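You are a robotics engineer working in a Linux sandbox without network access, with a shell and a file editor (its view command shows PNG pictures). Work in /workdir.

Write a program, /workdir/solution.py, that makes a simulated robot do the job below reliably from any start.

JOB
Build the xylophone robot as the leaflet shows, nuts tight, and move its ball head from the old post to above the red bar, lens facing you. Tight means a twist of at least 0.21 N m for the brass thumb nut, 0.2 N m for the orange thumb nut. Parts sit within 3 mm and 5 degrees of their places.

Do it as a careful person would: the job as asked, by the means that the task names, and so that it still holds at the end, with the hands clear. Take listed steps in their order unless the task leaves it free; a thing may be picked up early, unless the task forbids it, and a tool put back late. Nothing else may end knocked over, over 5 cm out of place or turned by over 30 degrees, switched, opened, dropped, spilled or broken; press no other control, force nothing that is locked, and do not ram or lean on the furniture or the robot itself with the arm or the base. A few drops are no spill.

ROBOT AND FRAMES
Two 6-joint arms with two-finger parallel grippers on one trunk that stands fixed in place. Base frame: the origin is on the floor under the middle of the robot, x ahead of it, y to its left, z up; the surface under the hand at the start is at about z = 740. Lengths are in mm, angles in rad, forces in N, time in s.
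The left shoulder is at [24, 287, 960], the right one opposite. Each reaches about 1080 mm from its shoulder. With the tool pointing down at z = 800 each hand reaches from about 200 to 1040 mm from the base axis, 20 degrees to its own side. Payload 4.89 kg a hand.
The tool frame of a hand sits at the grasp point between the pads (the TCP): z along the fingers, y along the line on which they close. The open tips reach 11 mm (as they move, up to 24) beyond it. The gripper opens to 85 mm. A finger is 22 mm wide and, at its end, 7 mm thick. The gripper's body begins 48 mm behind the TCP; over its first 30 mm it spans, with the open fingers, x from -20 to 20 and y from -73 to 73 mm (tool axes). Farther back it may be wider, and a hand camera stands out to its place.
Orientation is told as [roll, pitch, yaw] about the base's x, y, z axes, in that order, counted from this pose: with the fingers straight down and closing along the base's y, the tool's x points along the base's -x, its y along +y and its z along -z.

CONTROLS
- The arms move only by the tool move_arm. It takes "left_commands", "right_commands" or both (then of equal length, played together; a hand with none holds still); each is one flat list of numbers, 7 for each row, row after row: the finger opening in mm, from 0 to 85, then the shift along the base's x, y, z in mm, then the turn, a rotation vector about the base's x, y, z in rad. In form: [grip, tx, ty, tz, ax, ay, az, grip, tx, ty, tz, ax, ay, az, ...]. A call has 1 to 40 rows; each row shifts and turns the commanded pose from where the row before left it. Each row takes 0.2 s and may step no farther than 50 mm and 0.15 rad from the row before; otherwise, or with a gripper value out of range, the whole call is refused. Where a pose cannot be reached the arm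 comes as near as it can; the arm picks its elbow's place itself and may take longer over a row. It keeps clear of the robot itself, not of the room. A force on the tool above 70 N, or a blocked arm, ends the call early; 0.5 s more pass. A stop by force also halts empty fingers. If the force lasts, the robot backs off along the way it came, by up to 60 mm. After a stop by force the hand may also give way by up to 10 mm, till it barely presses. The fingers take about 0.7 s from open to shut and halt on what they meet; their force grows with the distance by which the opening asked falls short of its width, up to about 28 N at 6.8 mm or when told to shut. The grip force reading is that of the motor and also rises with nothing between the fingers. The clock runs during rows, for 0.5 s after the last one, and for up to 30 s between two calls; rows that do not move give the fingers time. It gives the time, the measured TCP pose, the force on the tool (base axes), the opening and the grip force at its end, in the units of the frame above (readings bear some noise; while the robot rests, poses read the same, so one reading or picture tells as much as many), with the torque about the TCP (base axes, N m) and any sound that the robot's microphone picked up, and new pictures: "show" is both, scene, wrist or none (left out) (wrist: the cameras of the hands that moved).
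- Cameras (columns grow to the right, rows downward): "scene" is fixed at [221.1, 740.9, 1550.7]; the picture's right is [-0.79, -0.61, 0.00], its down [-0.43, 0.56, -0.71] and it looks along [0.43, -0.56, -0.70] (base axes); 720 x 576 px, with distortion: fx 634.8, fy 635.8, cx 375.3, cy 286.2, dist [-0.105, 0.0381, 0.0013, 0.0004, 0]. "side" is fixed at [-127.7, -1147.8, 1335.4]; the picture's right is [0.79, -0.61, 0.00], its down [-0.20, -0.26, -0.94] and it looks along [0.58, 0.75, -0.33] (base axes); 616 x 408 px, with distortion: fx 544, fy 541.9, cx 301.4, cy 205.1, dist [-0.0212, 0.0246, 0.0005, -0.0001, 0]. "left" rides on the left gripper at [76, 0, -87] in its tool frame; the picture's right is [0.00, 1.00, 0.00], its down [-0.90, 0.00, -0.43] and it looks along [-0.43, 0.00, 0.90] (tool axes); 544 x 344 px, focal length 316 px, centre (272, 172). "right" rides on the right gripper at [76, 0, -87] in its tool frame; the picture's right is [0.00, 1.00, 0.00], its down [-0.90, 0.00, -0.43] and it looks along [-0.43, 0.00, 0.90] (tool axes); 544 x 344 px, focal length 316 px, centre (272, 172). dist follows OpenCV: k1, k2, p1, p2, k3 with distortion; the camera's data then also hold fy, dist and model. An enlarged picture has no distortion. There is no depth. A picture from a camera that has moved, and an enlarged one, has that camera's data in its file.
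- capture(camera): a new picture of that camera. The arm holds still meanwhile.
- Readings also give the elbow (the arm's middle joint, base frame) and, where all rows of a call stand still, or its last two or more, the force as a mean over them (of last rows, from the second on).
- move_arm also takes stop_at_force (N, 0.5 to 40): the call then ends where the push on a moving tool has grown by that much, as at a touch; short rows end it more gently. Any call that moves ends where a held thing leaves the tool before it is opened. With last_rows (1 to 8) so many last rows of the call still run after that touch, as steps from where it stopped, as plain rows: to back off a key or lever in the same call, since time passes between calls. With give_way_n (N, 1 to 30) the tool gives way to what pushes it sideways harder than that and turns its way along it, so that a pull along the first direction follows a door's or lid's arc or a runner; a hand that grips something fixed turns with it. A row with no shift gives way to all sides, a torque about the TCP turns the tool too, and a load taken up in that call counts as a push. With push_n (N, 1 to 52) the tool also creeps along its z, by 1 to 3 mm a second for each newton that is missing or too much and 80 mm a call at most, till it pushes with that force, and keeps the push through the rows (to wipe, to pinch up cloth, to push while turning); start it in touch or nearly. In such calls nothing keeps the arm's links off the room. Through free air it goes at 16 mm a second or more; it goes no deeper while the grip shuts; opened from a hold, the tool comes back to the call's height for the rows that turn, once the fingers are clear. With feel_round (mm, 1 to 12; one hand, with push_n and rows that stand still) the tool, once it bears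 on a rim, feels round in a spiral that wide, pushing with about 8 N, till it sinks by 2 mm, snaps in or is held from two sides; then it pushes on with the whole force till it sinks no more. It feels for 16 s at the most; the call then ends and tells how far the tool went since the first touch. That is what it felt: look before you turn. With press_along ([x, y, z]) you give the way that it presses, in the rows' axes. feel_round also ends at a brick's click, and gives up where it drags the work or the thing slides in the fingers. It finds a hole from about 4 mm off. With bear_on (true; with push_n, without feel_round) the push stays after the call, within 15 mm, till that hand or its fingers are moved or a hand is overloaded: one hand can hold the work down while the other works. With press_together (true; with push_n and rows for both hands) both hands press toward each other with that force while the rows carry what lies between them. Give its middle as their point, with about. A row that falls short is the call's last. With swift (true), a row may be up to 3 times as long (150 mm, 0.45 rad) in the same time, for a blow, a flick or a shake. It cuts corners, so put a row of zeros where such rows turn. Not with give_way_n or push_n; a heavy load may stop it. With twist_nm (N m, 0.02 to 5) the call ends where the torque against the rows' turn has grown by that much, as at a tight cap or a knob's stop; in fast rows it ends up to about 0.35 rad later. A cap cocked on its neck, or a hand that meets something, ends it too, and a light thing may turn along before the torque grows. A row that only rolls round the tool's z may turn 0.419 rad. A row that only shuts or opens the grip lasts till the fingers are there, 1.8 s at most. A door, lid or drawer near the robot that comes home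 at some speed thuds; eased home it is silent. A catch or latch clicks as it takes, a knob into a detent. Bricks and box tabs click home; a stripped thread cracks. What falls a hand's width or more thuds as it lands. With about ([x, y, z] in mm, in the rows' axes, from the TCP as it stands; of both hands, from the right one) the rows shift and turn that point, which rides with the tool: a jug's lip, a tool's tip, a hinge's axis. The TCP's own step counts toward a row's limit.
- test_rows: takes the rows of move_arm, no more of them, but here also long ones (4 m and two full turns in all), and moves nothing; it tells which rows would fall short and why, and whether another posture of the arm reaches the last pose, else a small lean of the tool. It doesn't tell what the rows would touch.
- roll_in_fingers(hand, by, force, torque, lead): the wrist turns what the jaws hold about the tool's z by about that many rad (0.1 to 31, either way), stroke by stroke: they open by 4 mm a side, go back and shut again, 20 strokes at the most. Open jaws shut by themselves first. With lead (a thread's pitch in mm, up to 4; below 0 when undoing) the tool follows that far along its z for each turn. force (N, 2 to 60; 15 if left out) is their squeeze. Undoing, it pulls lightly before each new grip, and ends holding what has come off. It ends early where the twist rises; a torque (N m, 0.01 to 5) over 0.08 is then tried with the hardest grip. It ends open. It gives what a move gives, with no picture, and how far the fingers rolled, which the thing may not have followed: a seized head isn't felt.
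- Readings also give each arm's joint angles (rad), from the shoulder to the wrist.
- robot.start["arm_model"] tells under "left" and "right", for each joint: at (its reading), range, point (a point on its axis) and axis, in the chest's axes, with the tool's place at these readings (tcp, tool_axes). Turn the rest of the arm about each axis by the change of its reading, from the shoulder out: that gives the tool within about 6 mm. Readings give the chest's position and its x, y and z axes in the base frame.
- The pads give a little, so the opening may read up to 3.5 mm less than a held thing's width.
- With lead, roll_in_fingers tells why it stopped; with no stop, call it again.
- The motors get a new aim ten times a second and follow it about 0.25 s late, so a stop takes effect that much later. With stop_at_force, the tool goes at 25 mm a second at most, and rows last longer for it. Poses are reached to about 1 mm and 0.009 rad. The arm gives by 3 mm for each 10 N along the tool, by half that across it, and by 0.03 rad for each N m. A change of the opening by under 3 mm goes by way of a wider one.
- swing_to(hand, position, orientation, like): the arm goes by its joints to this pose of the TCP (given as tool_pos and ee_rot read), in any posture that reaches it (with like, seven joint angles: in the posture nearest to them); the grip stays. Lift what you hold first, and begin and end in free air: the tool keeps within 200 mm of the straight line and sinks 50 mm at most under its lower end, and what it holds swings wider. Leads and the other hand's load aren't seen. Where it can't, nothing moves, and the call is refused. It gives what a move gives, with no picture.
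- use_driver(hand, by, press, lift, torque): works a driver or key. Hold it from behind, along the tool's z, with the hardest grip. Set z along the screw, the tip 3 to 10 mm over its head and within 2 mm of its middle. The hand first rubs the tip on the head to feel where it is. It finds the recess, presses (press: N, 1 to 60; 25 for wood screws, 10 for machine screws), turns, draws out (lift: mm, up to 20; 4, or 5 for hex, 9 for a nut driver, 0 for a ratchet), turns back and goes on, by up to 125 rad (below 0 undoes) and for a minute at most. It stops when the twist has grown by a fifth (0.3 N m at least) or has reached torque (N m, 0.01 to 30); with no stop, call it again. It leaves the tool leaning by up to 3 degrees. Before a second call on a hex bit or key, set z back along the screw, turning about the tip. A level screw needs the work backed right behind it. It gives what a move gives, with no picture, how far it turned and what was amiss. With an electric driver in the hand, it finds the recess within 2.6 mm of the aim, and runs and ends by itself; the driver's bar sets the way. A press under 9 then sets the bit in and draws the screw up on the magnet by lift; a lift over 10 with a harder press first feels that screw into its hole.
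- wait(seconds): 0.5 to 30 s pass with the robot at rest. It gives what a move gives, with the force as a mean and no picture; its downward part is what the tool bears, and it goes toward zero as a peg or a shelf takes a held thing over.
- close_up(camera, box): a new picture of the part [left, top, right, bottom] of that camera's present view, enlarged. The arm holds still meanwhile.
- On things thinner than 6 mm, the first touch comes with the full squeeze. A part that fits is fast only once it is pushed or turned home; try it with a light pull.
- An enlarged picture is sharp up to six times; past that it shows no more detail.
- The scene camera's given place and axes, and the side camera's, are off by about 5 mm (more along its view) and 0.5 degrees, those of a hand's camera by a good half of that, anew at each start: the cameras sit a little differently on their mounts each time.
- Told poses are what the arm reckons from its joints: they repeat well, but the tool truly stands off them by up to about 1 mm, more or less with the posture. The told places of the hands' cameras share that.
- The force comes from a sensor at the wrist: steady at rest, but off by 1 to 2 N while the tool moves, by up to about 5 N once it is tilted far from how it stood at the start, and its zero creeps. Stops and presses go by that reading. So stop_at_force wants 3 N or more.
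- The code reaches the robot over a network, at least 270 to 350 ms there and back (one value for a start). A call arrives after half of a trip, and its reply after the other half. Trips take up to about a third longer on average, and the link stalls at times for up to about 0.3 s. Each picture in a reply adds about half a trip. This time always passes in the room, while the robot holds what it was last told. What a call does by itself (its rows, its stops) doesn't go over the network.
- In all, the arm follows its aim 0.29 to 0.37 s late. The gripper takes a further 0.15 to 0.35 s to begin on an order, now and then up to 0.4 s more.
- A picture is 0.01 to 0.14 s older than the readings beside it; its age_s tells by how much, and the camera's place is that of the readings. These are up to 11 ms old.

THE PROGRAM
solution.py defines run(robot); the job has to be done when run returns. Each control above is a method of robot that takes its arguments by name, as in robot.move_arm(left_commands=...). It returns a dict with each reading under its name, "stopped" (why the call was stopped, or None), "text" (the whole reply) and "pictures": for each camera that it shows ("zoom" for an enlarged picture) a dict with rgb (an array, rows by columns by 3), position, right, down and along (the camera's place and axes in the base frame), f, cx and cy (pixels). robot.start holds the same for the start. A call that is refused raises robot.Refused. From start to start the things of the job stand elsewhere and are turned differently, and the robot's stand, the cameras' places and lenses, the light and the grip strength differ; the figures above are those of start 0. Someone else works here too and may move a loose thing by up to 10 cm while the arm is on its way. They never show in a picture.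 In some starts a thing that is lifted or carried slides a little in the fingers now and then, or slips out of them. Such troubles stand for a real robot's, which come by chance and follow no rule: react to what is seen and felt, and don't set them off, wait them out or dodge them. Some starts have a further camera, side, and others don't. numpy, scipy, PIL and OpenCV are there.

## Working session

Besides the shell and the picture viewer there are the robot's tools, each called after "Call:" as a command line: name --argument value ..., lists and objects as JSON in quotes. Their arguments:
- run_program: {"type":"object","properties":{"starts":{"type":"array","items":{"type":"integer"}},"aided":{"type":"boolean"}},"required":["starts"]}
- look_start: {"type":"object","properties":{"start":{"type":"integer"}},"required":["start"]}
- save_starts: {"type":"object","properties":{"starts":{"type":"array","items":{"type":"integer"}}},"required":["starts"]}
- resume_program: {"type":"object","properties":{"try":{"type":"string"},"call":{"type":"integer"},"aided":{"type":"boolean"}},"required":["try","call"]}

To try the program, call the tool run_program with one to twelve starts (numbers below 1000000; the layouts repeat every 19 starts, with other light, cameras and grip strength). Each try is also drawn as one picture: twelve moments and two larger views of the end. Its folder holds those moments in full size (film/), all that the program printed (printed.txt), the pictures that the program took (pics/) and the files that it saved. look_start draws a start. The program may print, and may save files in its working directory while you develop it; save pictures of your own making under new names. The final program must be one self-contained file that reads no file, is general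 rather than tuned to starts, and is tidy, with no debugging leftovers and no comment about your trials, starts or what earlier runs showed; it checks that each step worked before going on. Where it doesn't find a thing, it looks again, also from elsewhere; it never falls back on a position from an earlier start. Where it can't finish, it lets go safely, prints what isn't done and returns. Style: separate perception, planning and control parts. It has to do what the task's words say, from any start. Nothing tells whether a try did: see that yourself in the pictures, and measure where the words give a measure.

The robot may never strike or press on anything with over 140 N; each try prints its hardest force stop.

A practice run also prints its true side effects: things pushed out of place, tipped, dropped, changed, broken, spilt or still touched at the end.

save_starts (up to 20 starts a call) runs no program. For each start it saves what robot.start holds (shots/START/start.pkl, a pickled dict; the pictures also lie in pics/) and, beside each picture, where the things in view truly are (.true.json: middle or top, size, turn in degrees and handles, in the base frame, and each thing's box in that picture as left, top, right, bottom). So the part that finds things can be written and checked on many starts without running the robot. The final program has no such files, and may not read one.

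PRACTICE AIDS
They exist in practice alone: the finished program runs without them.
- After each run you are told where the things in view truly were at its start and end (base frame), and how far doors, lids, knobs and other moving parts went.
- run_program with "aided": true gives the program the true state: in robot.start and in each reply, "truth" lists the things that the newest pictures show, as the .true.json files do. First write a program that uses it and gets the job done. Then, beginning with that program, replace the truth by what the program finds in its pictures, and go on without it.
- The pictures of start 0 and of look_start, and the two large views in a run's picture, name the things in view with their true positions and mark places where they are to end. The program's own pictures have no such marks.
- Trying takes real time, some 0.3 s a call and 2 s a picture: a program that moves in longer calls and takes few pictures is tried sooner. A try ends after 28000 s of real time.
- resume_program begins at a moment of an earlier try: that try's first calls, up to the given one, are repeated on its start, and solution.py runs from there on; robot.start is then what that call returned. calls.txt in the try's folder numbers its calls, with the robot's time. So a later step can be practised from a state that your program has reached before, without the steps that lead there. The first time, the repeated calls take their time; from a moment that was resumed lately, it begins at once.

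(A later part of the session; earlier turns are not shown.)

```bash
cd /workdir; cat dev/src/4_search.py; cat dev/hook.py
```

```text
ON_TABLE = (3, 3, 0, 0, 0, 0.1)  # slack of a thing whose height and lean are known
ASKEW = (3, 3, 2, 0.1, 0.1, 0.1)


class Ground:
    """The heights of all that a falling part may come to lie on."""

    STEP = 2

    def __init__(self, bodies):
        cells = table_points(self.STEP)
        heights = np.zeros(len(cells), np.float32)
        for body in bodies:
            if body.kind != "leaflet" and lowest(body.shape, body.T) < 45:
                near = norm((cells - body.middle)[:, :2], axis=1) < body.shape.radius
                tops = body.shape.tops(apply(inv(body.T), cells[near]), body.T[2, :3])
                heights[near] = np.maximum(heights[near], tops)
        self.heights = heights.reshape(len(np.arange(*TABLE[:, 0], self.STEP)), -1)

    def under(self, spots, offsets=np.zeros((1, 3))):
        """The height under each of the spots, moved by each of the offsets."""
        spots, offsets = (spots[:, :2] - TABLE[0]) / self.STEP, offsets[:, :2] / self.STEP
        i, j = (np.add.outer(a, b).clip(0, count - 1) for a, b, count in
                zip(spots.T.round().astype(int), offsets.T.round().astype(int), self.heights.shape))
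        return self.heights[i, j]

    def settle(self, shape, T, spots):
        """The spots raised to where a shape at T would touch down, and whether it stays there."""
        points = apply(T, shape.skin(5))
        depths = self.under(spots, points) - np.float32(points[:, 2])
        heights = depths.max(1)
        arms = (points - apply(T, shape.centre_of_mass))[:, :2] @ circle(1, sides=8).T
        props = np.float32(depths > heights[:, None] - 2) @ np.float32(arms > -0.12 * shape.radius)
        return spots + heights[:, None] * Z, props.all(1)


def lies_flat(kind, T):
    """Whether a part at this pose could lie on the bare table."""
    up = T[2, :3] if KIT[kind].repeats else (np.hypot(*T[2, :2]), 0, T[2, 2])
    return np.dot(KIT[kind].rests, up).max() > 0.999


def ways_to_lie(kind):
    """A part's poses with each side up that may come to the top when it falls."""
    def tilts(axis, last=2 * PI):
        width = np.ptp(shape.corners - np.outer(shape.corners @ axis, axis), axis=0).max()
        angles = np.arange(0, last + 0.01, PI / 2 / np.ceil(width / 7))
        return [np.cos(a) * Z + np.sin(a) * np.cross(axis, Z) for a in angles]

    shape, rests = SHAPES[kind], KIT[kind].rests
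    if kind == "mallet":
        ups = [unit(Z - slope * X) for slope in span(0.63, 0.07)]
    elif kind == "head":
        ups = [up for axis in at_height(circle(1, sides=20), 0) for up in tilts(axis, PI)]
    elif KIT[kind].repeats:
        ups = tilts(X) + tilts(Y)
    else:
        ups = tilts(Y, PI / 2 if kind in ("column", "collar") else PI)
    ups = rests + ups
    ups = [up for k, up in enumerate(ups) if all(up @ other < 0.999 for other in ups[:k])]
    return [(kind, resting(shape, up)) for up in ups]


def headings_of(kind, rest):
    """A resting pose turned every way about z, in steps that a picture can tell apart."""
    shape, repeats = SHAPES[kind], KIT[kind].repeats if abs(rest[2, 2]) > 0.999 else 1
    count = int(2 * PI * shape.radius / 5 / repeats) if repeats else 1
    centred = shifted(rest, -apply(rest, shape.middle) * [1, 1, 0])
    return [pose(yaw=2 * PI * k / count / max(1, repeats)) @ centred for k in range(count)]


def candidates(view, kind, poses, places, stable):
    """The likeliest pose on each patch of the table, of each pose moved to each of its places."""
    shares = np.zeros(stable.shape)
    for k in np.flatnonzero(stable.any(1)):
        shares[k, stable[k]] = view.colour_shares(kind, poses[k], places[k, stable[k]])
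    patches = np.round(places[0, :, :2] / 24) @ [1, 1000]
    for patch in np.unique(patches[shares.max(0) > 0.4]):
        local, best = shares[:, patches == patch], (0.3, None)
        for k in np.flatnonzero(local.max(1) > max(0.4, 0.8 * local.max())):
            here = places[k, patches == patch]
            middle = here.mean(0)
            scores = view.scores(SHAPES[kind], shifted(poses[k], middle), here - middle, 3)
            scores *= np.minimum(1, local[k] / 0.55)
            if scores.max() > best[0]:
                best = scores.max(), shifted(poses[k], here[scores.argmax()])
        if best[1] is not None:
            yield best


def guesses(views, kind, rest, spots, ground):
    """Where each view suggests a part that rests in this way, on the ground if one is given."""
    shape, poses = SHAPES[kind], headings_of(kind, rest)
    middles = spots + apply(poses[0], shape.middle) + (ground.under(spots) * Z if ground else 0)
    hollow = max(0, shape.distance(shape.middle[None])[0]) + (15 if ground else 9)
    near = np.array([view.shows(middles + 10 * Z) & (view.way_to_paint(kind, middles) < hollow)
                     for view in views])
    spots, near = spots[near.any(0)], near[:, near.any(0)]
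    settled = [ground.settle(shape, T, spots) if ground else (spots, np.ones(len(spots), bool))
               for T in poses]
    places, stable = (np.array(column) for column in zip(*settled))
    return [guess for view, mask in zip(views, near)
            for guess in candidates(view, kind, poses, places[:, mask], stable[:, mask])]


def merit(body, views, coarseness=1):
    """How sure it is that the body is there, from the two views that tell most for it."""
    here, votes = np.zeros((1, 3)), [0.0] * (not views)
    for view in views:
        edges = view.scores(body.shape, body.T, here, coarseness)[0]
        colour = view.colour_shares(body.kind, body.T, here)[0]
        votes.append(max(edges * min(1, colour / 0.55), 2 * edges - 1))
    return float(np.mean(sorted(votes)[-2:]))


def overlap(first, second):
    if norm(first.middle - second.middle) > first.shape.radius + second.shape.radius:
        return False
    return any(a.shape.distance(apply(inv(a.T) @ b.T, b.shape.core)).min() < -1
               for a, b in ((first, second), (second, first)))


def likeliest_twin(kind, T, views):
    """Of the poses in which a part's bulk fills the same room, the one that explains most edges."""
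    def evidence(twin):
        fit = refine(shape, twin, views, [0.2] * 3 + [0] * 3, reaches=[0.8])
        return fit.seen * (fit.support - 0.5) + 5 * (twin is T)

    if kind != "carriage" and not kind.endswith(("nut", "link")):
        return T
    shape = SHAPES[kind]
    bulk = pose(shape.solids[0].points.mean(0))
    twins = [T @ bulk @ nudge(np.r_[0, 0, 0, PI * axis]) @ inv(bulk) for axis in (X, Y, Z)]
    twins = [twin for twin in twins if abs(lowest(shape, twin) - lowest(shape, T)) < 1.5]
    return max([T] + twins, key=evidence) if twins else T


def fit_at_rest(body, T, views, reaches):
    fit = refine(body.shape, T, views, ASKEW if body.askew else ON_TABLE, None, reaches)
    T = likeliest_twin(body.kind, fit.T, views)
    if body.kind == "mallet":
        across = unit(np.cross(Z, T[:3, 0]))
        T = from_axes(T[:3, 3], across, np.cross(T[:3, 0], across))
    return fit._replace(T=T)


def seeing(views, body):
    core = apply(body.T, body.shape.core)
    return [view for view in views if view.shows(core + 10 * Z).mean() > 0.7]


def detect(views, rests, spots, known, ground=None):
    """The things that the views show on the spots, the surest first, none within a known one.

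    rests lists the ways in which they may lie, as pairs of a kind and a pose. Without a ground
    they lie on the table.
    """
    for body in [] if ground else known:
        near = norm(spots - body.middle, axis=1) < body.shape.radius
        near[near] = body.shape.distance(apply(inv(body.T), spots[near] + 4 * Z)) < 3
        spots = spots[~near]
    found = []
    for kind in dict(rests):
        bodies, scores, tried = [], [], []
        for rest in (rest for other, rest in rests if other == kind):
            for score, T in guesses(views, kind, rest, spots, ground):
                askew = bool(ground) and (lowest(SHAPES[kind], T) > 1 or not lies_flat(kind, T))
                bodies.append(Body(kind, T, askew=askew))
                scores.append(merit(bodies[-1], seeing(views, bodies[-1]), 3) if ground else score)
        for body in (bodies[k] for k in np.argsort(scores)[::-1]):
            core = apply(body.T, body.shape.core)
            if len(tried) > (40 if ground else 6 * KIT[kind].count + 4):
                break
            if (any(norm(core - other, axis=1).mean() < (4 if ground else 8) for other in tried)
                    or any(overlap(body, other) for other in known)):
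                continue
            tried.append(core)
            witnesses = seeing(views, body)
            if witnesses:
                body.T, support, _ = fit_at_rest(body, body.T, witnesses, (3, 2, 1))
                body.sureness = (merit(body, witnesses) + support) / 2 - 0.05 * body.askew
                found += [body] if lowest(body.shape, body.T) > -3 else []
    return winners(found)


def winners(bodies):
    """The bodies that no surer one is in the way of, the surest first."""
    kept = []
    for body in sorted(bodies, key=lambda body: -body.sureness):
        if body.sureness > 0.2 and not any(overlap(body, other) for other in kept):
            kept.append(body)
    return kept


def find_fallen(scene, rests, views, spots):
    """The parts that seem to rest on the spots in one of these ways, on the table or on things."""
    things = [(TRIM, np.eye(4))] + [(body.shape, body.T) for body in scene.bodies]
    return detect([view.overlook(things) for view in views], rests, spots, scene.bodies,
                  Ground(scene.bodies))


def find_leaflet(views):
    shape = SHAPES["leaflet"]
    places = grid((80, 140), span(120, 60) + 60, span(0.25, 0.02))
    poses = [pose((x, y, 0), yaw) for x, y, yaw in places]
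    T = best_of(shape, views, poses, grid(span(32, 4), span(32, 4), [0]), 5)
    return refine(shape, T, views, (6, 6, 0, 0, 0, 0.03), reaches=(6, 4, 2))


def follow(body, views, distance=6, angle=0.1):
    """Fits a resting body anew, which may have slid or turned by this much."""
    is_round = not KIT[body.kind].repeats and abs(body.T[2, 2]) > 0.999
    angles = [0] if is_round else span(angle, 1.5 / body.shape.radius)
    shifts = grid(span(distance, 1.5), span(distance, 1.5), [0])
    T = best_of(body.shape, views, turned(body.shape, body.T, Z, angles), shifts, 1.5)
    return fit_at_rest(body, T, views, (2, 1.2, 0.7, 0.5))


def fit_in_hand(load, view, opening):
    """Fits a held part, which may have slid between the pads; the pose is in the tool's frame."""
    shape, T = load.shape, view.tool @ load.T
    pads = view.tool @ pose((0, 0, fingertip(opening) - 7))
    between_pads = apply(pads, grid(span(10, 2), [0], np.arange(-29, 7.0)))
    poses = [pads @ pose(pitch=a) @ inv(pads) @ T for a in span(0.45, 1.5 / shape.radius)]
    shifts = grid(span(12, 1.5), [0], span(15, 1.5)) @ pads[:3, :3].T
    slack = (1.5, 0.5, 1.5, 0.008, 0.04, 0.008)
    fit, moved = (refine(shape, guess, [view], slack, pads)
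                  for guess in (T, best_of(shape, [view], poses, shifts, 1.5)))
    if (moved.support > fit.support + 0.08
            and shape.distance(apply(inv(moved.T), between_pads)).min() < 0):
        fit = moved
    return fit._replace(T=inv(view.tool) @ fit.T)


def fit_in_place(kind, goal, way, views):
    """Fits a part that is on its seat; a link's sag is left out of the pose that it gives."""
    shape, is_round, sagging = SHAPES[kind], not KIT[kind].repeats, kind.endswith("link")
    edge = pose(18 * X * sagging)
    poses = [goal @ edge @ pose(pitch=sag) @ inv(edge) for sag in np.arange(1 + 10 * sagging) / 60]
    T = best_of(shape, views, poses, np.arange(-2.0, 20)[:, None] * -way, 1)
    turns = (0, 0, 0) if is_round else (0.005, 0.005 + 0.03 * sagging, 0.03)
    fit = refine(shape, T, views, (*(0.5 + abs(way)), *turns), T @ edge)
    level = pose(yaw=turn_between(goal, fit.T)[2]) @ shifted(goal, -goal[:3, 3])
    return fit._replace(T=shifted(level, (fit.T @ edge)[:3, 3]) @ inv(edge))


def spots_around(place, radius):
    spots = table_points(3)
    return spots[norm((spots - place)[:, :2], axis=1) < radius]


def review(scene, views, spots):
    """Brings the scene up to date with what the views show on these spots of the table."""
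    doubtful = []
    for body in scene.loose():
        witnesses = seeing(views, body)
        if witnesses and norm((spots - body.middle)[:, :2], axis=1).min() < 10:
            body.T, support, _ = follow(body, witnesses)
            body.sureness = max(merit(body, witnesses), support - 0.25)
            if body.sureness < 0.6:
                scene.bodies.remove(body)
                doubtful += [body] if body.sureness > 0.35 else []
    for body in winners(doubtful + detect(views, AS_LAID_OUT, spots, scene.bodies)):
        rivals = [other for other in scene.bodies if other.kind == body.kind
                  and other.sureness > body.sureness - 0.15]
        least = 0 if body in doubtful else 0.5
        if body.sureness > (least if len(rivals) < KIT[body.kind].count else 0.68):
            scene.bodies.append(body)


import pickle, time, traceback, os
np.set_printoptions(suppress=True, precision=2, linewidth=200)
LOG = []
CALLS = [0]
RESUME = None
DROPS = {}
SEED = 0
ARMED = [None]
RNG = [None]
def log(*a):
    LOG.append(f"[{CALLS[0]}] " + " ".join(str(x) for x in a))
    open("log.txt", "a").write(LOG[-1] + "\n")
import warnings; warnings.filterwarnings('ignore', 'Gimbal')
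def ps(T):
    return f"{T[:3,3]} rpy{np.degrees(Rotation.from_matrix(T[:3,:3]).as_euler('xyz'))}"
class Spy:
    def __init__(s, robot): s._r = robot; s.start = robot.start; s.Refused = robot.Refused; s.truth = {}
    def __getattr__(s, name):
        f = getattr(s._r, name)
        def g(**k):
            CALLS[0] += 1
            if name == "move_arm" and ARMED[0] is not None:
                key = "left_commands" if "left_commands" in k else "right_commands"
                rows = np.reshape(k[key], (-1, 7))
                if rows[0, 0] == 0 and abs(rows[:, 1:4]).sum() > 1:
                    n, w = ARMED[0]
                    if n >= len(rows): ARMED[0] = (n - len(rows), w)
                    else:
                        rows = np.r_[rows, np.zeros((max(0, n + 9 - len(rows)), 7))]
                        rows[n:n + 3, 0] = min(85, w + 8)
                        k = dict(k, **{key: [float(x) for x in rows.ravel()]}); ARMED[0] = None
                        log("   DROP at row", n)
            r = f(**k)
            if name in ("move_arm", "roll_in_fingers"):
                side = k.get("hand") or ("left" if "left_commands" in k else "right")
                opts = {a: b for a, b in k.items() if "commands" not in a and a != "press_along"}
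                if opts or r["stopped"] or r.get("heard"):
                    log("  ", name, side, opts, "t", r["time"], "pos", r[side + "_tool_pos"], "F", r[side + "_contact_force"], "w", r[side + "_gripper_width"], "stop:", r["stopped"], "heard:", r.get("heard"))
                if name == "roll_in_fingers": log("   ROLL", r[side + "_ft_torque"], {a: b for a, b in r.items() if not a.startswith(("left_", "right_", "chest", "text", "pictures", "stopped"))})
            return r
        return g
def wrap(cls, name, before=None, after=None):
    f = getattr(cls, name)
    def g(self, *a, **k):
        if before: before(self, *a, **k)
        try:
            r = f(self, *a, **k)
        except Setback as e:
            log("  !!", name, e); raise
        if after: after(self, r, *a, **k)
        return r
    setattr(cls, name, g)
def state(b):
    return pickle.dumps(dict(bodies=[vars(x) for x in b.scene.bodies], built={n: b.scene.bodies.index(x) for n, x in b.built.items()},
        arms=[{k: (vars(v) if isinstance(v, Body) else v) for k, v in vars(a).items() if k not in ("robot", "scene", "reply")} for a in b.arms], model=b.robot.start["arm_model"], calls=CALLS[0]))
def mk(d):
    x = Body(d["kind"], d["T"]); vars(x).update(d); return x
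def restore(b, path):
    d = pickle.load(open(path, "rb")); b.scene.bodies[:] = [mk(x) for x in d["bodies"]]
    b.built = {n: b.scene.bodies[i] for n, i in d["built"].items()}; CALLS[0] = d["calls"]
    b.robot.start = dict(b.robot.start, arm_model=d["model"])
    for a, v in zip(b.arms, d["arms"]):
        vars(a).update(v); a.load = mk(a.load) if a.load else None; a.reply = b.robot.start
def at_step(b, step):
    CUR[0] = step.name
    log("STEP", step.name, "cpu", round(time.process_time()), "t", max(a.reply["time"] for a in b.arms))
    open(f"ck_{CALLS[0]}.pkl", "wb").write(state(b))
def show_scene(b, *a):
    for a in b.arms: log(a.side, "frame", ps(a.frame), "mount", ps(a.mount))
    log("scene", "; ".join(f"{x.kind} {np.round(x.middle).astype(int)} {x.sureness:.2f}" for x in b.scene.bodies))
def sabotage(b, step):
    n = -DROPS.get(step.name, 0)
    if n <= 0: return
    body = b.scene.loose(step.kind)[0]
    c = pose(apply(body.T, body.shape.solids[0].points.mean(0) if "link" in step.kind else body.shape.middle))
    body.T = c @ nudge(np.r_[0, 0, 0, PI * body.T[:3, 0]]) @ inv(c) @ body.T
    chk = Arm.check_load; Arm.check_load = lambda a: True
    try:
        for k in range(n):
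            plan = min(filter(None, [plan_regrasp(b.scene, a, body, step.place) for a in b.arms]), key=by_cost)
            arm = b.use(plan.arm); arm.grip = float(plan.grasp.opening); arm.travel(backed_off(plan.grasp.tool, HOVER))
            arm.take(body, plan.grasp); arm.set_down(plan.goal)
            body = Body(step.kind, plan.goal); b.scene.bodies[:] = [x for x in b.scene.bodies if x.kind != step.kind] + [body]
        b.scene.lose(body)
    except Setback as e:
        log("sabotage failed", e)
    Arm.check_load = chk; log("SABOTAGED")
wrap(Builder, "do", before=sabotage)
wrap(Builder, "do", before=at_step)
wrap(Builder, "get_to_know_the_table", after=show_scene)
wrap(Arm, "take", before=lambda a, body, g: log(" take", a.side, body.kind, ps(body.T), f"sure {body.sureness:.2f} cost {g.cost:.1f} w {g.width} open {g.opening} lean {lean_of(g.tool):.2f}"),
     after=lambda a, r, body, g: log("  held", ps(a.load.T), "w", a.read("gripper_width")))
def arm_drop(a, body, g):
    if RNG[0] is None: RNG[0] = np.random.default_rng(SEED + int(abs(a.robot.start["left_tool_pos"][0] * 10)))
    if DROPS.get(CUR[0], 0) > 0 and FINAL[0]:
        DROPS[CUR[0]] -= 1; ARMED[0] = (int(RNG[0].integers(1, 12)), g.width); PENDING[0] = ARMED[0]; ARMED[0] = None
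CUR, FINAL, PENDING = [None], [True], [None]
wrap(Arm, "take", before=arm_drop)
def gripped(a, r, opening):
    if opening == 0 and PENDING[0]: ARMED[0], PENDING[0] = PENDING[0], None
    elif opening: ARMED[0] = None
wrap(Arm, "set_grip", after=gripped)
_plan_step = plan_step
def plan_step(*a):
    t = time.process_time(); p = _plan_step(*a); FINAL[0] = bool(p and p.is_final)
    if p is None or not p.is_final: log("   plan", None if p is None else f"regrasp {p.arm.side} cost {p.cost:.1f} lean {lean_of(p.grasp.tool):.2f} -> {ps(p.goal)}", f"cpu {time.process_time() - t:.0f}"); dump("plan", bodies=[dict(vars(b)) for b in a[0].bodies], views=[], step=a[2].name, goal=a[3], arms=[(x.side, x.frame, x.tool) for x in a[1]])
    return p
wrap(Arm, "insert", before=lambda a, st, goal: log(" insert goal", ps(goal), "base", (a.frame @ goal)[:3, 3]),
     after=lambda a, r, st, goal: log("  inserted", r, "off", ps(inv(goal) @ a.tool @ a.load.T), "F", a.force))
wrap(Arm, "set_down", before=lambda a, goal: log(" set_down", ps(goal)))
wrap(Builder, "search", before=lambda b, *a: log(" search", a, b.scene.clue))
_ff = find_fallen
def find_fallen(scene, rests, views, spots):
    t = time.process_time(); kind = rests[0][0]
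    dump("spot", kind=kind, bodies=[dict(vars(x)) for x in scene.bodies], views=[pack(v) for v in views], spots=spots if len(spots) < 30000 else None)
    r = _ff(scene, rests, views, spots)
    log("   spot", kind, len(rests), len(spots), f"cpu {time.process_time() - t:.0f}", " | ".join(f"{x.sureness:.2f} {np.round(x.middle)} up {x.T[2,:3].round(1)}" for x in r[:2]))
    return r
_print = print
def print(*a):
    log("PRINT", *a)
    if not DROPS or "slipped" not in str(a): _print(*a)
def spy_fn(name, fmt):
    f = globals()[name]
    def g(*a, **k):
        r = f(*a, **k); log("  ", name, fmt(r, *a, **k)); return r
    globals()[name] = g
def pack(v):
    names = {id(s): k for k, s in SHAPES.items()}; names.update({id(fingers(w)): w for w in range(86)})
    return dict(pic=dict(rgb=cv2.imencode(".png", v.rgb)[1], f=v.focal, cx=v.centre[0] + .5, cy=v.centre[1] + .5, position=v.told[:3, 3], right=v.told[:3, 0], down=v.told[:3, 1], along=v.told[:3, 2]),
                camera=v.camera, tool=v.tool, blockers=[(names[id(s)], T) for s, T in v.blockers])
def dump(tag, **k):
    pickle.dump(k, open(f"d_{CALLS[0]:04d}_{tag}.pkl", "wb"))
def f_hand(r, load, view, opening):
    dump("hand", kind=load.kind, T=load.T, views=[pack(view)], opening=opening)
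    return f"{load.kind} sup {r.support:.2f} seen {r.seen} d {(r.T - load.T)[:3,3]} {np.degrees(turn_between(load.T, r.T))}"
def f_place(r, kind, goal, way, views):
    dump("place", kind=kind, T=goal, way=way, views=[pack(v) for v in views])
    return f"{kind} sup {r.support:.2f} seen {r.seen} d {ps(inv(goal) @ r.T)}"
spy_fn("fit_in_hand", f_hand); spy_fn("fit_in_place", f_place)
_review = review
def review(scene, views, spots):
    before = {id(b): (b.kind, b.middle) for b in scene.loose()}
    dump("review", bodies=[dict(vars(b)) for b in scene.bodies], views=[pack(v) for v in views], spots=spots if len(spots) < 9000 else None)
    _review(scene, views, spots)
    now = {id(b): b for b in scene.loose()}
    ch = [f"-{k}{np.round(m)}" for i, (k, m) in before.items() if i not in now] + [f"+{b.kind}{np.round(b.middle)}{b.sureness:.2f}" for i, b in now.items() if i not in before]
    if ch and before: log("   review", *ch)
spy_fn("calibrate", lambda r, *a: f"sup {r[2]:.2f}")
_reg = Arm.register
def reg(a, p):
    f = a.frame; _reg(a, p); log("   register", (a.frame - f)[:3, 3]) if norm(a.frame - f) > .6 else 0
Arm.register = reg
_rem = Builder.remeasure
def rem(b, body, arm, p):
    _rem(b, body, arm, p); n = [k for k, x in b.built.items() if x is body][0]
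    log("   remeasure", n, ps(inv(PLACES[n]) @ body.T))
Builder.remeasure = rem
_run = run
def run(robot):
    if RESUME:
        Builder.get_to_know_the_table = lambda b: restore(b, RESUME)
        _do = Builder.do
        Builder.do = lambda b, st: None if st.name in b.built else _do(b, st)
    try:
        _run(Spy(robot))
    except Exception:
        robot.capture(camera="scene")
        log(traceback.format_exc()); print(traceback.format_exc())
    log("END cpu", round(time.process_time()))
```

```bash
cd /workdir; cat dev/src/1_geometry.py; cat dev/build.py
```

```text
"""Builds the xylophone robot of the leaflet and moves its ball head over the red bar.

Perception fits edge models of the parts to the hand cameras' pictures, planning picks grasps
and paths that are in reach and clear of everything seen, and control carries them out by feel.
Places are given in the bench frame: its origin is on the table under the xylophone's square
post, x points from the bars toward the beam, z up. Lengths are in mm, angles in rad.
"""
import contextlib
import functools
import itertools
from collections import namedtuple

import cv2
import numpy as np
from numpy.linalg import inv, norm
from scipy.optimize import least_squares
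from scipy.spatial import ConvexHull
from scipy.spatial.transform import Rotation

# ======================================================================================
# Geometry
# ======================================================================================

X, Y, Z = np.eye(3)
PI = np.pi


def pose(place=(0, 0, 0), yaw=0.0, pitch=0.0, roll=0.0):
    T = np.eye(4)
    T[:3, :3] = Rotation.from_euler("xyz", (roll, pitch, yaw)).as_matrix()
    T[:3, 3] = place
    return T


def nudge(six):
    """The pose made of a shift and a rotation vector."""
    T = np.eye(4)
    T[:3, :3] = Rotation.from_rotvec(six[3:]).as_matrix()
    T[:3, 3] = six[:3]
    return T


def from_axes(place, y, z):
    T = np.eye(4)
    T[:3] = np.column_stack([np.cross(y, z), y, z, place])
    return T


def apply(T, points):
    return points @ T[:3, :3].T + T[:3, 3]


def shifted(T, by):
    moved = T.copy()
    moved[:3, 3] += by
    return moved


def turn_between(A, B):
    return Rotation.from_matrix(B[:3, :3] @ A[:3, :3].T).as_rotvec()


def is_near(A, B, distance, angle=0.4):
    return norm((A - B)[:3, 3]) < distance and norm(turn_between(A, B)) < angle


def unit(v):
    return v / norm(v, axis=-1, keepdims=True)


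def grid(*axes):
    return np.stack(np.meshgrid(*axes, indexing="ij"), -1).reshape(-1, len(axes))


def span(half, step):
    """Values from -half to half, zero among them."""
    count = int(round(half / step))
    return np.arange(-count, count + 1) * step


def rectangle(length, width, middle=(0, 0), yaw=0.0):
    corners = np.array([[1, 1], [-1, 1], [-1, -1], [1, -1]]) * [length / 2, width / 2]
    return corners @ pose(yaw=yaw)[:2, :2].T + middle


def circle(radius, middle=(0, 0), sides=32):
    angles = np.arange(sides) * 2 * PI / sides
    return radius * np.column_stack([np.cos(angles), np.sin(angles)]) + middle


def rounded_rectangle(length, width, radius, middle):
    arc = circle(radius, sides=12)
    corners = rectangle(length - 2 * radius, width - 2 * radius, middle)
    return np.concatenate([c + np.roll(arc, -3 * k, 0)[:4] for k, c in enumerate(corners)])


def at_height(outline, z):
    return np.column_stack([outline, np.full(len(outline), z)])


def ring_about_x(radius, x, z=0.0, sides=32):
    return at_height(circle(radius, (0, z), sides), x)[:, [2, 0, 1]]


def box_corners(xs, ys, zs):
    return grid(xs, ys, zs).astype(float)


class Shape:
    """A rigid thing: the edges that a camera sees on it, and the convex solids that it fills."""

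    def __init__(self):
        self.segments, self.tubes, self.balls, self.solids = [], [], [], []
        self._samples = {}

    def loop(self, points):
        self.segments += list(zip(points, np.roll(points, -1, 0)))
        return self

    def solid(self, points):
        self.solids.append(ConvexHull(points))
        return self

    def prism(self, outline, low, high, top=None, corners=True):
        below, above = at_height(outline, low), at_height(outline if top is None else top, high)
        if top is None:
            self.loop(below)
        if corners:
            self.segments += list(zip(below, above))
        return self.loop(above).solid(np.r_[below, above])

    def cylinder(self, radius, low, high, middle=(0, 0), ends=True):
        rim = circle(radius, middle, 16)
        self.tubes.append((np.r_[middle, low], np.r_[middle, high], radius))
        if ends:
            self.loop(at_height(circle(radius, middle), low))
            self.loop(at_height(circle(radius, middle), high))
        return self.solid(np.r_[at_height(rim, low), at_height(rim, high)])

    def ball(self, middle, radius, flat=np.inf):
        self.balls.append((np.array(middle, float), radius))
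        levels = np.maximum(radius * np.sin(np.linspace(-1.3, 1.3, 7)), -flat)
        rings = [at_height(circle(np.sqrt(radius**2 - z**2), sides=12), z) for z in levels]
        return self.solid(np.concatenate(rings) + middle)

    def faces(self):
        """For each solid, its planes as rows of an outward normal and an offset."""
        return [np.unique(hull.equations.round(4), axis=0) for hull in self.solids]

    def _stacked(self):
        return np.concatenate(self.faces), np.cumsum([0] + [len(f) for f in self.faces[:-1]])

    def corners(self):
        return np.concatenate([hull.points[hull.vertices] for hull in self.solids])

    def middle(self):
        return (self.corners.min(0) + self.corners.max(0)) / 2

    def radius(self):
        return norm(self.corners - self.middle, axis=1).max()

    def centre_of_mass(self):
        middles = [hull.points[hull.vertices].mean(0) for hull in self.solids]
        return np.average(middles, 0, [hull.volume for hull in self.solids])

    def core(self):
        """A few dozen points inside, some way from the surface."""
        half = np.ptp(self.corners, axis=0) / 2
        points = self.middle + grid(*(span(h, h / 8) for h in half))
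        points = points[self.distance(points) < -1.9]
        return points[np.random.default_rng(0).permutation(len(points))[:30]]

    @functools.lru_cache(None)
    def skin(self, step):
        """Points spread over the surface, the corners among them."""
        points = [self.corners]
        for hull in self.solids:
            for triangle in hull.points[hull.simplices]:
                count = int(norm(triangle - np.roll(triangle, 1, 0), axis=1).max() / step) + 1
                weights = grid(range(count + 1), range(count + 1)) / count
                weights = weights[weights.sum(1) < 1.001]
                points.append(triangle[0] + weights @ (triangle[1:] - triangle[0]))
        points = np.concatenate(points)
        return points[np.unique(np.round(points / step), axis=0, return_index=True)[1]]

    def distance(self, points):
        """How far each point is outside, at the least; below zero inside."""
        planes, starts = self._stacked
        return np.maximum.reduceat(points @ planes[:, :3].T + planes[:, 3], starts, 1).min(1)

    def tops(self, points, up):
        """How far it reaches above each point, along up; zero where it is not over the point."""
        planes, starts = self._stacked
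        gain = planes[:, :3] @ up + 1e-9
        crossing = -(points @ planes[:, :3].T + planes[:, 3]) / gain
        enter = np.maximum.reduceat(np.where(gain < 0, crossing, 0), starts, 1)
        leave = np.minimum.reduceat(np.where(gain > 0, crossing, np.inf), starts, 1)
        return np.where(enter < leave, leave, 0).max(1)

    def surface(self, *ways):
        """Points where its core shows to the outside, as many toward each of the ways."""
        return np.concatenate([points + np.outer(self.tops(points, way), way)
                               for points, way in zip(np.array_split(self.core, len(ways)), ways)])

    def hides(self, points, eye):
        planes, starts = self._stacked
        here = points @ planes[:, :3].T + planes[:, 3] + 0.15
        gain = planes[:, :3] @ eye + planes[:, 3] + 0.15 - here + 1e-9
        crossing = -here / gain
        enter = np.maximum.reduceat(np.where(gain < 0, crossing, 0), starts, 1)
        leave = np.minimum.reduceat(np.where(gain > 0, crossing, 1), starts, 1)
        hidden = (np.maximum(enter, 0) < np.minimum(leave, 1)).any(1)
        for middle, radius in self.balls:
            rays = unit(eye - points)
            ahead = ((middle - points) * rays).sum(1)
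            miss = norm(points + ahead[:, None] * rays - middle, axis=1)
            hidden |= (ahead > 0) & (miss < radius - 0.2)
        return hidden

    def outline(self, eye, step):
        """Points on the edges and silhouettes that are seen from eye, with their tangents."""
        if step not in self._samples:
            self._samples[step] = sample_segments(self.segments, step)
        pieces = [self._samples[step]]
        for a, b, radius in self.tubes:
            along = unit(b - a)
            toward = eye - a - along * (along @ (eye - a))
            ratio = radius / max(norm(toward), radius)
            if ratio < 1:
                toward = unit(toward)
                side = np.sqrt(1 - ratio**2) * np.cross(along, toward)
                offsets = radius * np.array([ratio * toward + side, ratio * toward - side])
                pieces += [sample_segments([(a + o, b + o)], step) for o in offsets]
        for middle, radius in self.balls:
            toward, ratio = unit(eye - middle), radius / norm(eye - middle)
            plane = from_axes(middle, unit(np.cross(toward, (0.6, 0.8, 0))), toward)
            rim = at_height(circle(1, sides=max(8, int(2 * PI * radius / step))), 0)
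            points = apply(plane, radius * (rim * np.sqrt(1 - ratio**2) + ratio * Z))
            pieces.append((points, np.cross(Z, rim) @ plane[:3, :3].T))
        points, tangents = (np.concatenate(column) for column in zip(*pieces))
        seen = ~self.hides(points, eye)
        return points[seen], tangents[seen]


def sample_segments(segments, step):
    starts, ends = np.array(segments, float).reshape(-1, 2, 3).transpose(1, 0, 2)
    lengths = norm(ends - starts, axis=1)
    stations = np.arange(step / 2, lengths.sum(), step)
    index = np.searchsorted(np.cumsum(lengths), stations)
    tangents = unit(ends - starts)[index]
    return ends[index] - tangents * (np.cumsum(lengths)[index] - stations)[:, None], tangents


def lowest(shape, T):
    return apply(T, shape.corners)[:, 2].min()


def resting(shape, up):
    """The pose on the table, with its middle over the origin, in which this side of a shape is up."""
    T = inv(from_axes(np.zeros(3), unit(np.cross(up, X if abs(up[0]) < 0.8 else Z)), up))
    return shifted(T, -np.r_[apply(T, shape.middle)[:2], (shape.corners @ up).min()])


class Body:
    """A thing of the catalogue at a pose."""

    def __init__(self, kind, T, fixed=False, askew=False):
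        self.kind, self.T, self.fixed = kind, T, fixed
        self.askew = askew  # whether its height and lean are in doubt
        self.sureness = 1.0
        self.examined = False  # whether it has been seen closely from several sides
        self.exit = 20 * Z  # the shift that frees it from where it is
        self.thread = None  # the thread that it may be caught on

    @property
    def shape(self):
        return SHAPES[self.kind]

    @property
    def middle(self):
        return apply(self.T, self.shape.middle)


import glob,sys
src=''.join(open(f).read() for f in sorted(glob.glob('/workdir/dev/src/[0-9]_*.py'))).rstrip()+'\n'
open('/workdir/dev/sol.py','w').write(src)
if len(sys.argv)>1:
    extra=''.join('\n\n'+open(f).read() for f in sys.argv[1:] if f!='final')
    open('/workdir/solution.py','w').write(src+extra)
print(src.count('\n'),'lines')
```

```bash
cd /workdir; cat dev/src/2_catalogue.py
```

```text
# ======================================================================================
# Catalogue: the gripper, the kit, and where the leaflet puts each part
# ======================================================================================

CAMERA_MOUNT = from_axes((76.35, 0, -86.4), Y, (-np.sin(0.4448), 0, np.cos(0.4448)))
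CAMERA_MOUNT = CAMERA_MOUNT @ pose(yaw=PI / 2)
FOCAL, PICTURE = 316.0, np.array([544, 344])
LINK = 84.85  # from a link's hole to its stud or peg
TENONS = [(2.2, y) for y in (99.0, 165.0, 231.0)]
RED_BAR = np.array([-114.0, 0.0, 32.0])
TABLE = np.array([[-490.0, -600.0], [300.0, 735.0]])
HEAD_AT_START = pose((4, -105.8, 66), yaw=PI / 2)


def fingertip(opening):
    """How far the fingertips reach beyond the TCP."""
    return -32.65 + np.sqrt(57.15**2 - (opening / 2 - 5.4) ** 2)


@functools.lru_cache(None)
def fingers(opening):
    shape, tip, inner = Shape(), fingertip(opening), opening / 2
    for side in (-1, 1):
        def slab(half_width, near, far, z):
            return box_corners((-half_width, half_width), (side * near, side * far), (z,))

        shape.solid(np.r_[slab(11, inner, inner + 7, tip), slab(11, inner, inner + 7, tip - 38)])
        shape.solid(np.r_[slab(7, inner + 7, inner + 10, tip - 4),
                          slab(8, inner + 1, inner + 14, tip - 9),
                          slab(8, inner + 1, inner + 17, tip - 38)])
        shape.solid(np.r_[slab(9, inner + 2, inner + 16, tip - 36),
                          slab(13, inner + 2, inner + 31, tip - 44),
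                          slab(19, inner + 1, inner + 12, tip - 46),
                          slab(19, 6, 30, tip - 88),
                          slab(14, 6, min(75, inner + 60), tip - 86)])
    return shape


def hand_back():
    """The palm, the wrist and the camera."""
    shape = Shape().solid(np.r_[box_corners((-20, 20), (-20, 20), (-48,)),
                                box_corners((-30, 30), (-64, 64), (-85,))])
    shape.cylinder(44, -160, -85).cylinder(55, -300, -160)
    shape.solid(box_corners((40, 100), (-21, 21), (-124, -81)))
    return shape.solid(box_corners((-54, -30), (-15, 15), (-124, -85)))


def stud(shape, radius, low, high, middle=(0, 0)):
    shape.cylinder(radius, low, high - 1, middle, ends=False)
    return shape.loop(at_height(circle(radius - 1, middle), high))


def peg(shape, size, low, high, middle=(0, 0), yaw=0.0, chamfer=1.2, taper=2.0):
    """A square or oblong pin with a chamfered end."""
    outline = rectangle(*size, middle, yaw)
    top = rectangle(*np.subtract(size, 2 * chamfer), middle, yaw)
    return shape.prism(outline, low, high - taper).prism(outline, high - taper, high, top)


def xylophone():
    shape = Shape().solid(box_corners((-186, 42), (-134, 268), (0, 6)))
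    shape.solid(box_corners((-30.1, 35.6), (-127, 259), (0, 39.1)))
    shape.segments += [((x, -115, 39.1), (x, 245, 39.1)) for x in (-30.1, 35.6)]
    shape.solid(np.r_[box_corners((-157, -71), (-112,), (6, 32)),
                      box_corners((-178, -50), (244,), (6, 32))])
    for nail in grid((-141.85, -86.1), 32.86 * np.arange(-3, 8)):
        shape.loop(at_height(circle(2, nail, 12), 33))
    for middle in TENONS:
        peg(shape, (32, 14), 39.1, 48.5, middle)
    stud(peg(shape, (10, 10), 39.1, 106.1, yaw=PI / 4), 3.95, 106.1, 120)
    old_post = HEAD_AT_START[:2, 3]
    shape.cylinder(12.9, 39.1, 66, old_post, ends=False)
    return shape.solid(box_corners((-4, 4), (-4, 4), (66, 80)) + np.r_[old_post, 0])


def trim():
    """The outlines of the xylophone's plate, beam and bars, not exact enough to measure by."""
    shape = Shape().prism(rectangle(228, 400, (-72, 66)), 0, 6)
    shape.prism(rectangle(66, 386, (2.7, 66)), 6, 39)
    for k in range(-3, 8):
        shape.loop(at_height(rectangle(100 + 3.7 * k, 27, (RED_BAR[0], 32.86 * k)), 32))
    return shape


def leaflet():
    sheet = np.array([[0, 210, 1], [148, 210, 258], [148, -210, 258], [0, -210, 1]], float)
    return Shape().loop(sheet).solid(np.r_[sheet, box_corners((0, 192), (-210, 210), (0,))])


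def rack():
    shape = Shape()
    for side in (-1, 1):
        shape.prism(rectangle(9.8, 169.5, (40 * side, 0)), 0, 16.3)
        shape.prism(rectangle(70, 9.3, (0, 30.8 * side)), 0, 4, corners=False)
    return shape


def carriage():
    shape = Shape().prism(rectangle(60.7, 27.7), 0, 31).loop(at_height(rectangle(33, 15), 0))
    return shape.loop(at_height(circle(9.7, (16.5, 0)), 31)).loop(ring_about_x(4.5, -30.35, 23))


def solenoid():
    shape = Shape().cylinder(8.85, 0, 35).cylinder(3, 36, 40.5)
    return shape.loop(at_height(circle(8.85), 17)).loop(at_height(circle(8.85), 31))


def mallet():
    """Its origin is at the tip, which points along x."""
    shape = Shape().ball((-114.3, 0, 0), 11).loop(ring_about_x(2.2, 0, sides=12))
    shape.tubes.append((-104 * X, -1.5 * X, 2.88))
    return shape.solid(np.r_[ring_about_x(3, -104, sides=8), ring_about_x(3, -1, sides=8)])


def sleeve(radius, height, bore):
    shape = Shape().cylinder(radius, 0, height)
    return shape.loop(at_height(circle(bore), 0)).loop(at_height(circle(bore), height))


def thumb_nut(radius, bore):
    shape = Shape().cylinder(0.972 * radius, 4, 15).cylinder(radius - 3.2, 0, 4)
    return shape.loop(at_height(circle(bore), 0)).loop(at_height(circle(bore), 15))


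def link():
    """Its origin is under its hole, and it points along x."""
    shape = Shape().prism(rounded_rectangle(116.6, 27.6, 5.5, (LINK / 2, 0)), 0, 12, corners=False)
    hole = rectangle(10.8, 10.8)
    return shape.loop(at_height(hole, 0)).loop(at_height(hole, 12))


def ball_head():
    """Its origin is under its socket, and its lens looks along x."""
    shape = Shape().ball((0, 0, 23), 28, flat=23).loop(at_height(rectangle(9, 9), 0))
    shape.loop(at_height(circle(15.9), 0))
    shape.loop(at_height(circle(23.5), 38.6)).loop(at_height(circle(22.5), 40))
    shape.loop(ring_about_x(13, 24.9, 23)).loop(ring_about_x(9, 31, 23))
    shape.tubes.append((np.array([24.8, 0, 23]), np.array([29.5, 0, 23]), 13.0))
    return shape.solid(np.r_[ring_about_x(13, 24.8, 23, 16), ring_about_x(13, 30.5, 23, 16)])


SHAPES = {
    "xylophone": xylophone(),
    "leaflet": leaflet(),
    "rack": rack(),
    "carriage": carriage(),
    "solenoid": solenoid(),
    "mallet": mallet(),
    "column": sleeve(15.9, 55, 7.5),
    "collar": sleeve(13.8, 12, 6.1),
    "brass nut": thumb_nut(15, 4.25),
    "orange nut": thumb_nut(13, 3.25),
    "lower link": stud(peg(link(), (10, 10), 12, 23, (LINK, 0), 0, 2, 3), 3, 23, 36, (LINK, 0)),
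    "upper link": peg(link(), (8, 8), 12, 37, (LINK, 0), PI / 4, 1),
    "head": ball_head(),
}
HAND_BACK, TRIM = hand_back(), trim()

# The logarithms of red / green, blue / green and green, each less the table's: middle, spread.
COLOURS = {
    "pale": ((0.16, -0.16, 0.6), (0.09, 0.12, 0.85)),
    "dark": ((0.16, -0.10, -1.1), (0.11, 0.12, 0.95)),
    "steel": ((0.16, -0.13, -0.3), (0.12, 0.13, 1.9)),
    "copper": ((0.65, -0.5, -0.7), (0.42, 0.65, 1.4)),
    "wood": ((0.26, -0.42, 0.3), (0.14, 0.21, 0.7)),
    "violet": ((0.1, 0.25, -0.6), (0.12, 0.2, 0.7)),
    "brass": ((0.36, -1.25, 0.0), (0.16, 0.6, 0.8)),
    "orange": ((0.72, -1.0, -0.1), (0.32, 0.55, 0.95)),
    "teal": ((-0.5, -0.05, 0.0), (0.33, 0.12, 0.9)),
}

# A place to hold a part by: a point between the pads, the line they close on, and its drawback.
# A nip that is not firm serves only to move the part to an open place.
Nip = namedtuple("Nip", "point axis width cost firm", defaults=[True])


def round_nips(width, length, *heights, cost=0):
    """Nips across a round part, with spares for when it is upside down or in a narrow place."""
    axes = at_height(circle(1, sides=24)[:12], 0)
    nips = [Nip(z * Z, axis, width, cost + 2 * k) for k, z in enumerate(heights) for axis in axes]
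    nips += [Nip((length - heights[0]) * Z, axis, width, cost + 3, False) for axis in axes]
    return nips + [Nip(length / 2 * Z, Z, length, cost + 8, False)]


CARRIAGE_NIPS = [Nip(np.array([x, 0, z]), axis, width, cost) for x, z, axis, width, cost in (
    (0, 15, Y, 28, 0), (0, 24, Y, 28, 1), (14, 15, Y, 28, 2), (-14, 15, Y, 28, 2),
    (0, 15, X, 61, 3), (0, 24, X, 61, 4))]
LINK_NIPS = [Nip(np.array([x, 0, 10.3]), Y, 28, cost)
             for x, cost in ((5, 0), (18, 2), (42, 7), (75, 12))]
LINK_NIPS += [Nip(np.array([42, 0, 3]), Y, 28, 7, False)]
LINK_NIPS += [Nip(np.array([x, y, 6]), Z, 12, 6, False) for x in (42, 15, 62) for y in (-10, 10)]
MALLET_NIPS = [Nip(-48 * X, Y, 6, 0), Nip(-66 * X, Y, 6, 2)]
MALLET_NIPS += [Nip(-x * X, Y, 6, 6, False) for x in (88, 77, 34, 20)]
MALLET_NIPS += [Nip(-114.3 * X, axis, 22, 8, False) for axis in (Y, unit(Y + X), unit(Y - X))]
HEAD_NIPS = [Nip(16 * Z, Y, 56, 0)] + round_nips(57, 51, 23, cost=8)

# The directions of a part that may be up when it lies on the table, the proper one first.
ROLLER_RESTS, NUT_RESTS, BOX_RESTS = [Z, X], [Z, X, -Z], [Z, X, -X, Y, -Y, -Z]
MALLET_RESTS = [unit(Z - 0.07 * X)]
LINK_RESTS = BOX_RESTS[:5] + [unit(Y - 0.43 * Z), unit(-Y - 0.43 * Z), unit(0.25 * X - Z)]

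# The colours that a part may show between two heights.
Coat = namedtuple("Coat", "colours low high", defaults=[-99, 99])
PALE, DARK = [Coat(("pale",))], [Coat(("dark",))]
SOLENOID_COATS = [Coat(("steel",), -1, 16), Coat(("copper",), 18, 30), Coat(("steel",), 32, 41)]

# count: how many the kit has; repeats: how often it looks the same in a turn about z (0: round)
Kind = namedtuple("Kind", "count coats repeats rests nips")
KIT = {
    "rack": Kind(1, DARK, 2, [Z], []),
    "carriage": Kind(3, PALE, 1, BOX_RESTS, CARRIAGE_NIPS),
    "solenoid": Kind(3, SOLENOID_COATS, 0, ROLLER_RESTS, round_nips(18, 40, 28, 18)),
    "mallet": Kind(3, [Coat(("wood", "violet"))], 1, MALLET_RESTS, MALLET_NIPS),
    "column": Kind(1, PALE, 0, ROLLER_RESTS, round_nips(32, 55, 42, 28)),
    "collar": Kind(1, DARK, 0, ROLLER_RESTS, round_nips(28, 12, 10.3, 6)),
    "brass nut": Kind(1, [Coat(("brass",))], 0, NUT_RESTS, round_nips(29, 15, 10.5)),
    "orange nut": Kind(1, [Coat(("orange",))], 0, NUT_RESTS, round_nips(25.5, 15, 10.5)),
    "lower link": Kind(1, PALE, 1, LINK_RESTS, LINK_NIPS),
    "upper link": Kind(1, [Coat(("teal",))], 1, LINK_RESTS, LINK_NIPS),
    "head": Kind(1, [Coat(("pale", "dark"))], 1, [Z], HEAD_NIPS),
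}
AS_LAID_OUT = [(kind, pose(17 * Z * (kind == "mallet"))) for kind in KIT if kind != "head"]

Thread = namedtuple("Thread", "pitch torque")


class Step(namedtuple("Step", "name kind parent place way entry thread", defaults=[None])):
    """A part goes to a place on its parent, along a way; for the last entry mm it is engaged."""

    @property
    def lean(self):
        """How far the hand may lean as it puts the part in."""
        return 0.06 if self.thread else 0.45


# The leaflet shows the orange nut and the collar in one step. The nut comes first here, as the
# upper link hangs askew until it is clamped.
STEPS = [
    *(Step(f"carriage {k}", "carriage", "xylophone", pose((x, y, 39.1)), -Z, 9.5)
      for k, (x, y) in enumerate(TENONS, 1)),
    *(Step(f"solenoid {k}", "solenoid", f"carriage {k}", pose((x + 16.5, y, 54.8)), -Z, 15.5)
      for k, (x, y) in enumerate(TENONS, 1)),
    *(Step(f"mallet {k}", "mallet", f"carriage {k}", pose((x, y, 62.1)), X, 30.5)
      for k, (x, y) in enumerate(TENONS, 1)),
    Step("column", "column", "xylophone", pose((0, 0, 39.1)), -Z, 81),
    Step("lower link", "lower link", "xylophone", pose((0, 0, 94.1), -0.75 * PI), -Z, 26),
    Step("brass nut", "brass nut", "xylophone", pose((0, 0, 106.1)), -Z, 14, Thread(1.25, 0.3)),
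    Step("upper link", "upper link", "lower link", pose((-60, -60, 106.1), 0.75 * PI), -Z, 24),
    Step("orange nut", "orange nut", "lower link", pose((-60, -60, 118.1)), -Z, 12, Thread(1, 0.3)),
    Step("collar", "collar", "upper link", pose((-120, 0, 118.1)), -Z, 25),
    Step("head", "head", "upper link", pose((-120, 0, 130.1), PI), -Z, 13),
]
PLACES = {"xylophone": np.eye(4), **{step.name: step.place for step in STEPS}}
```

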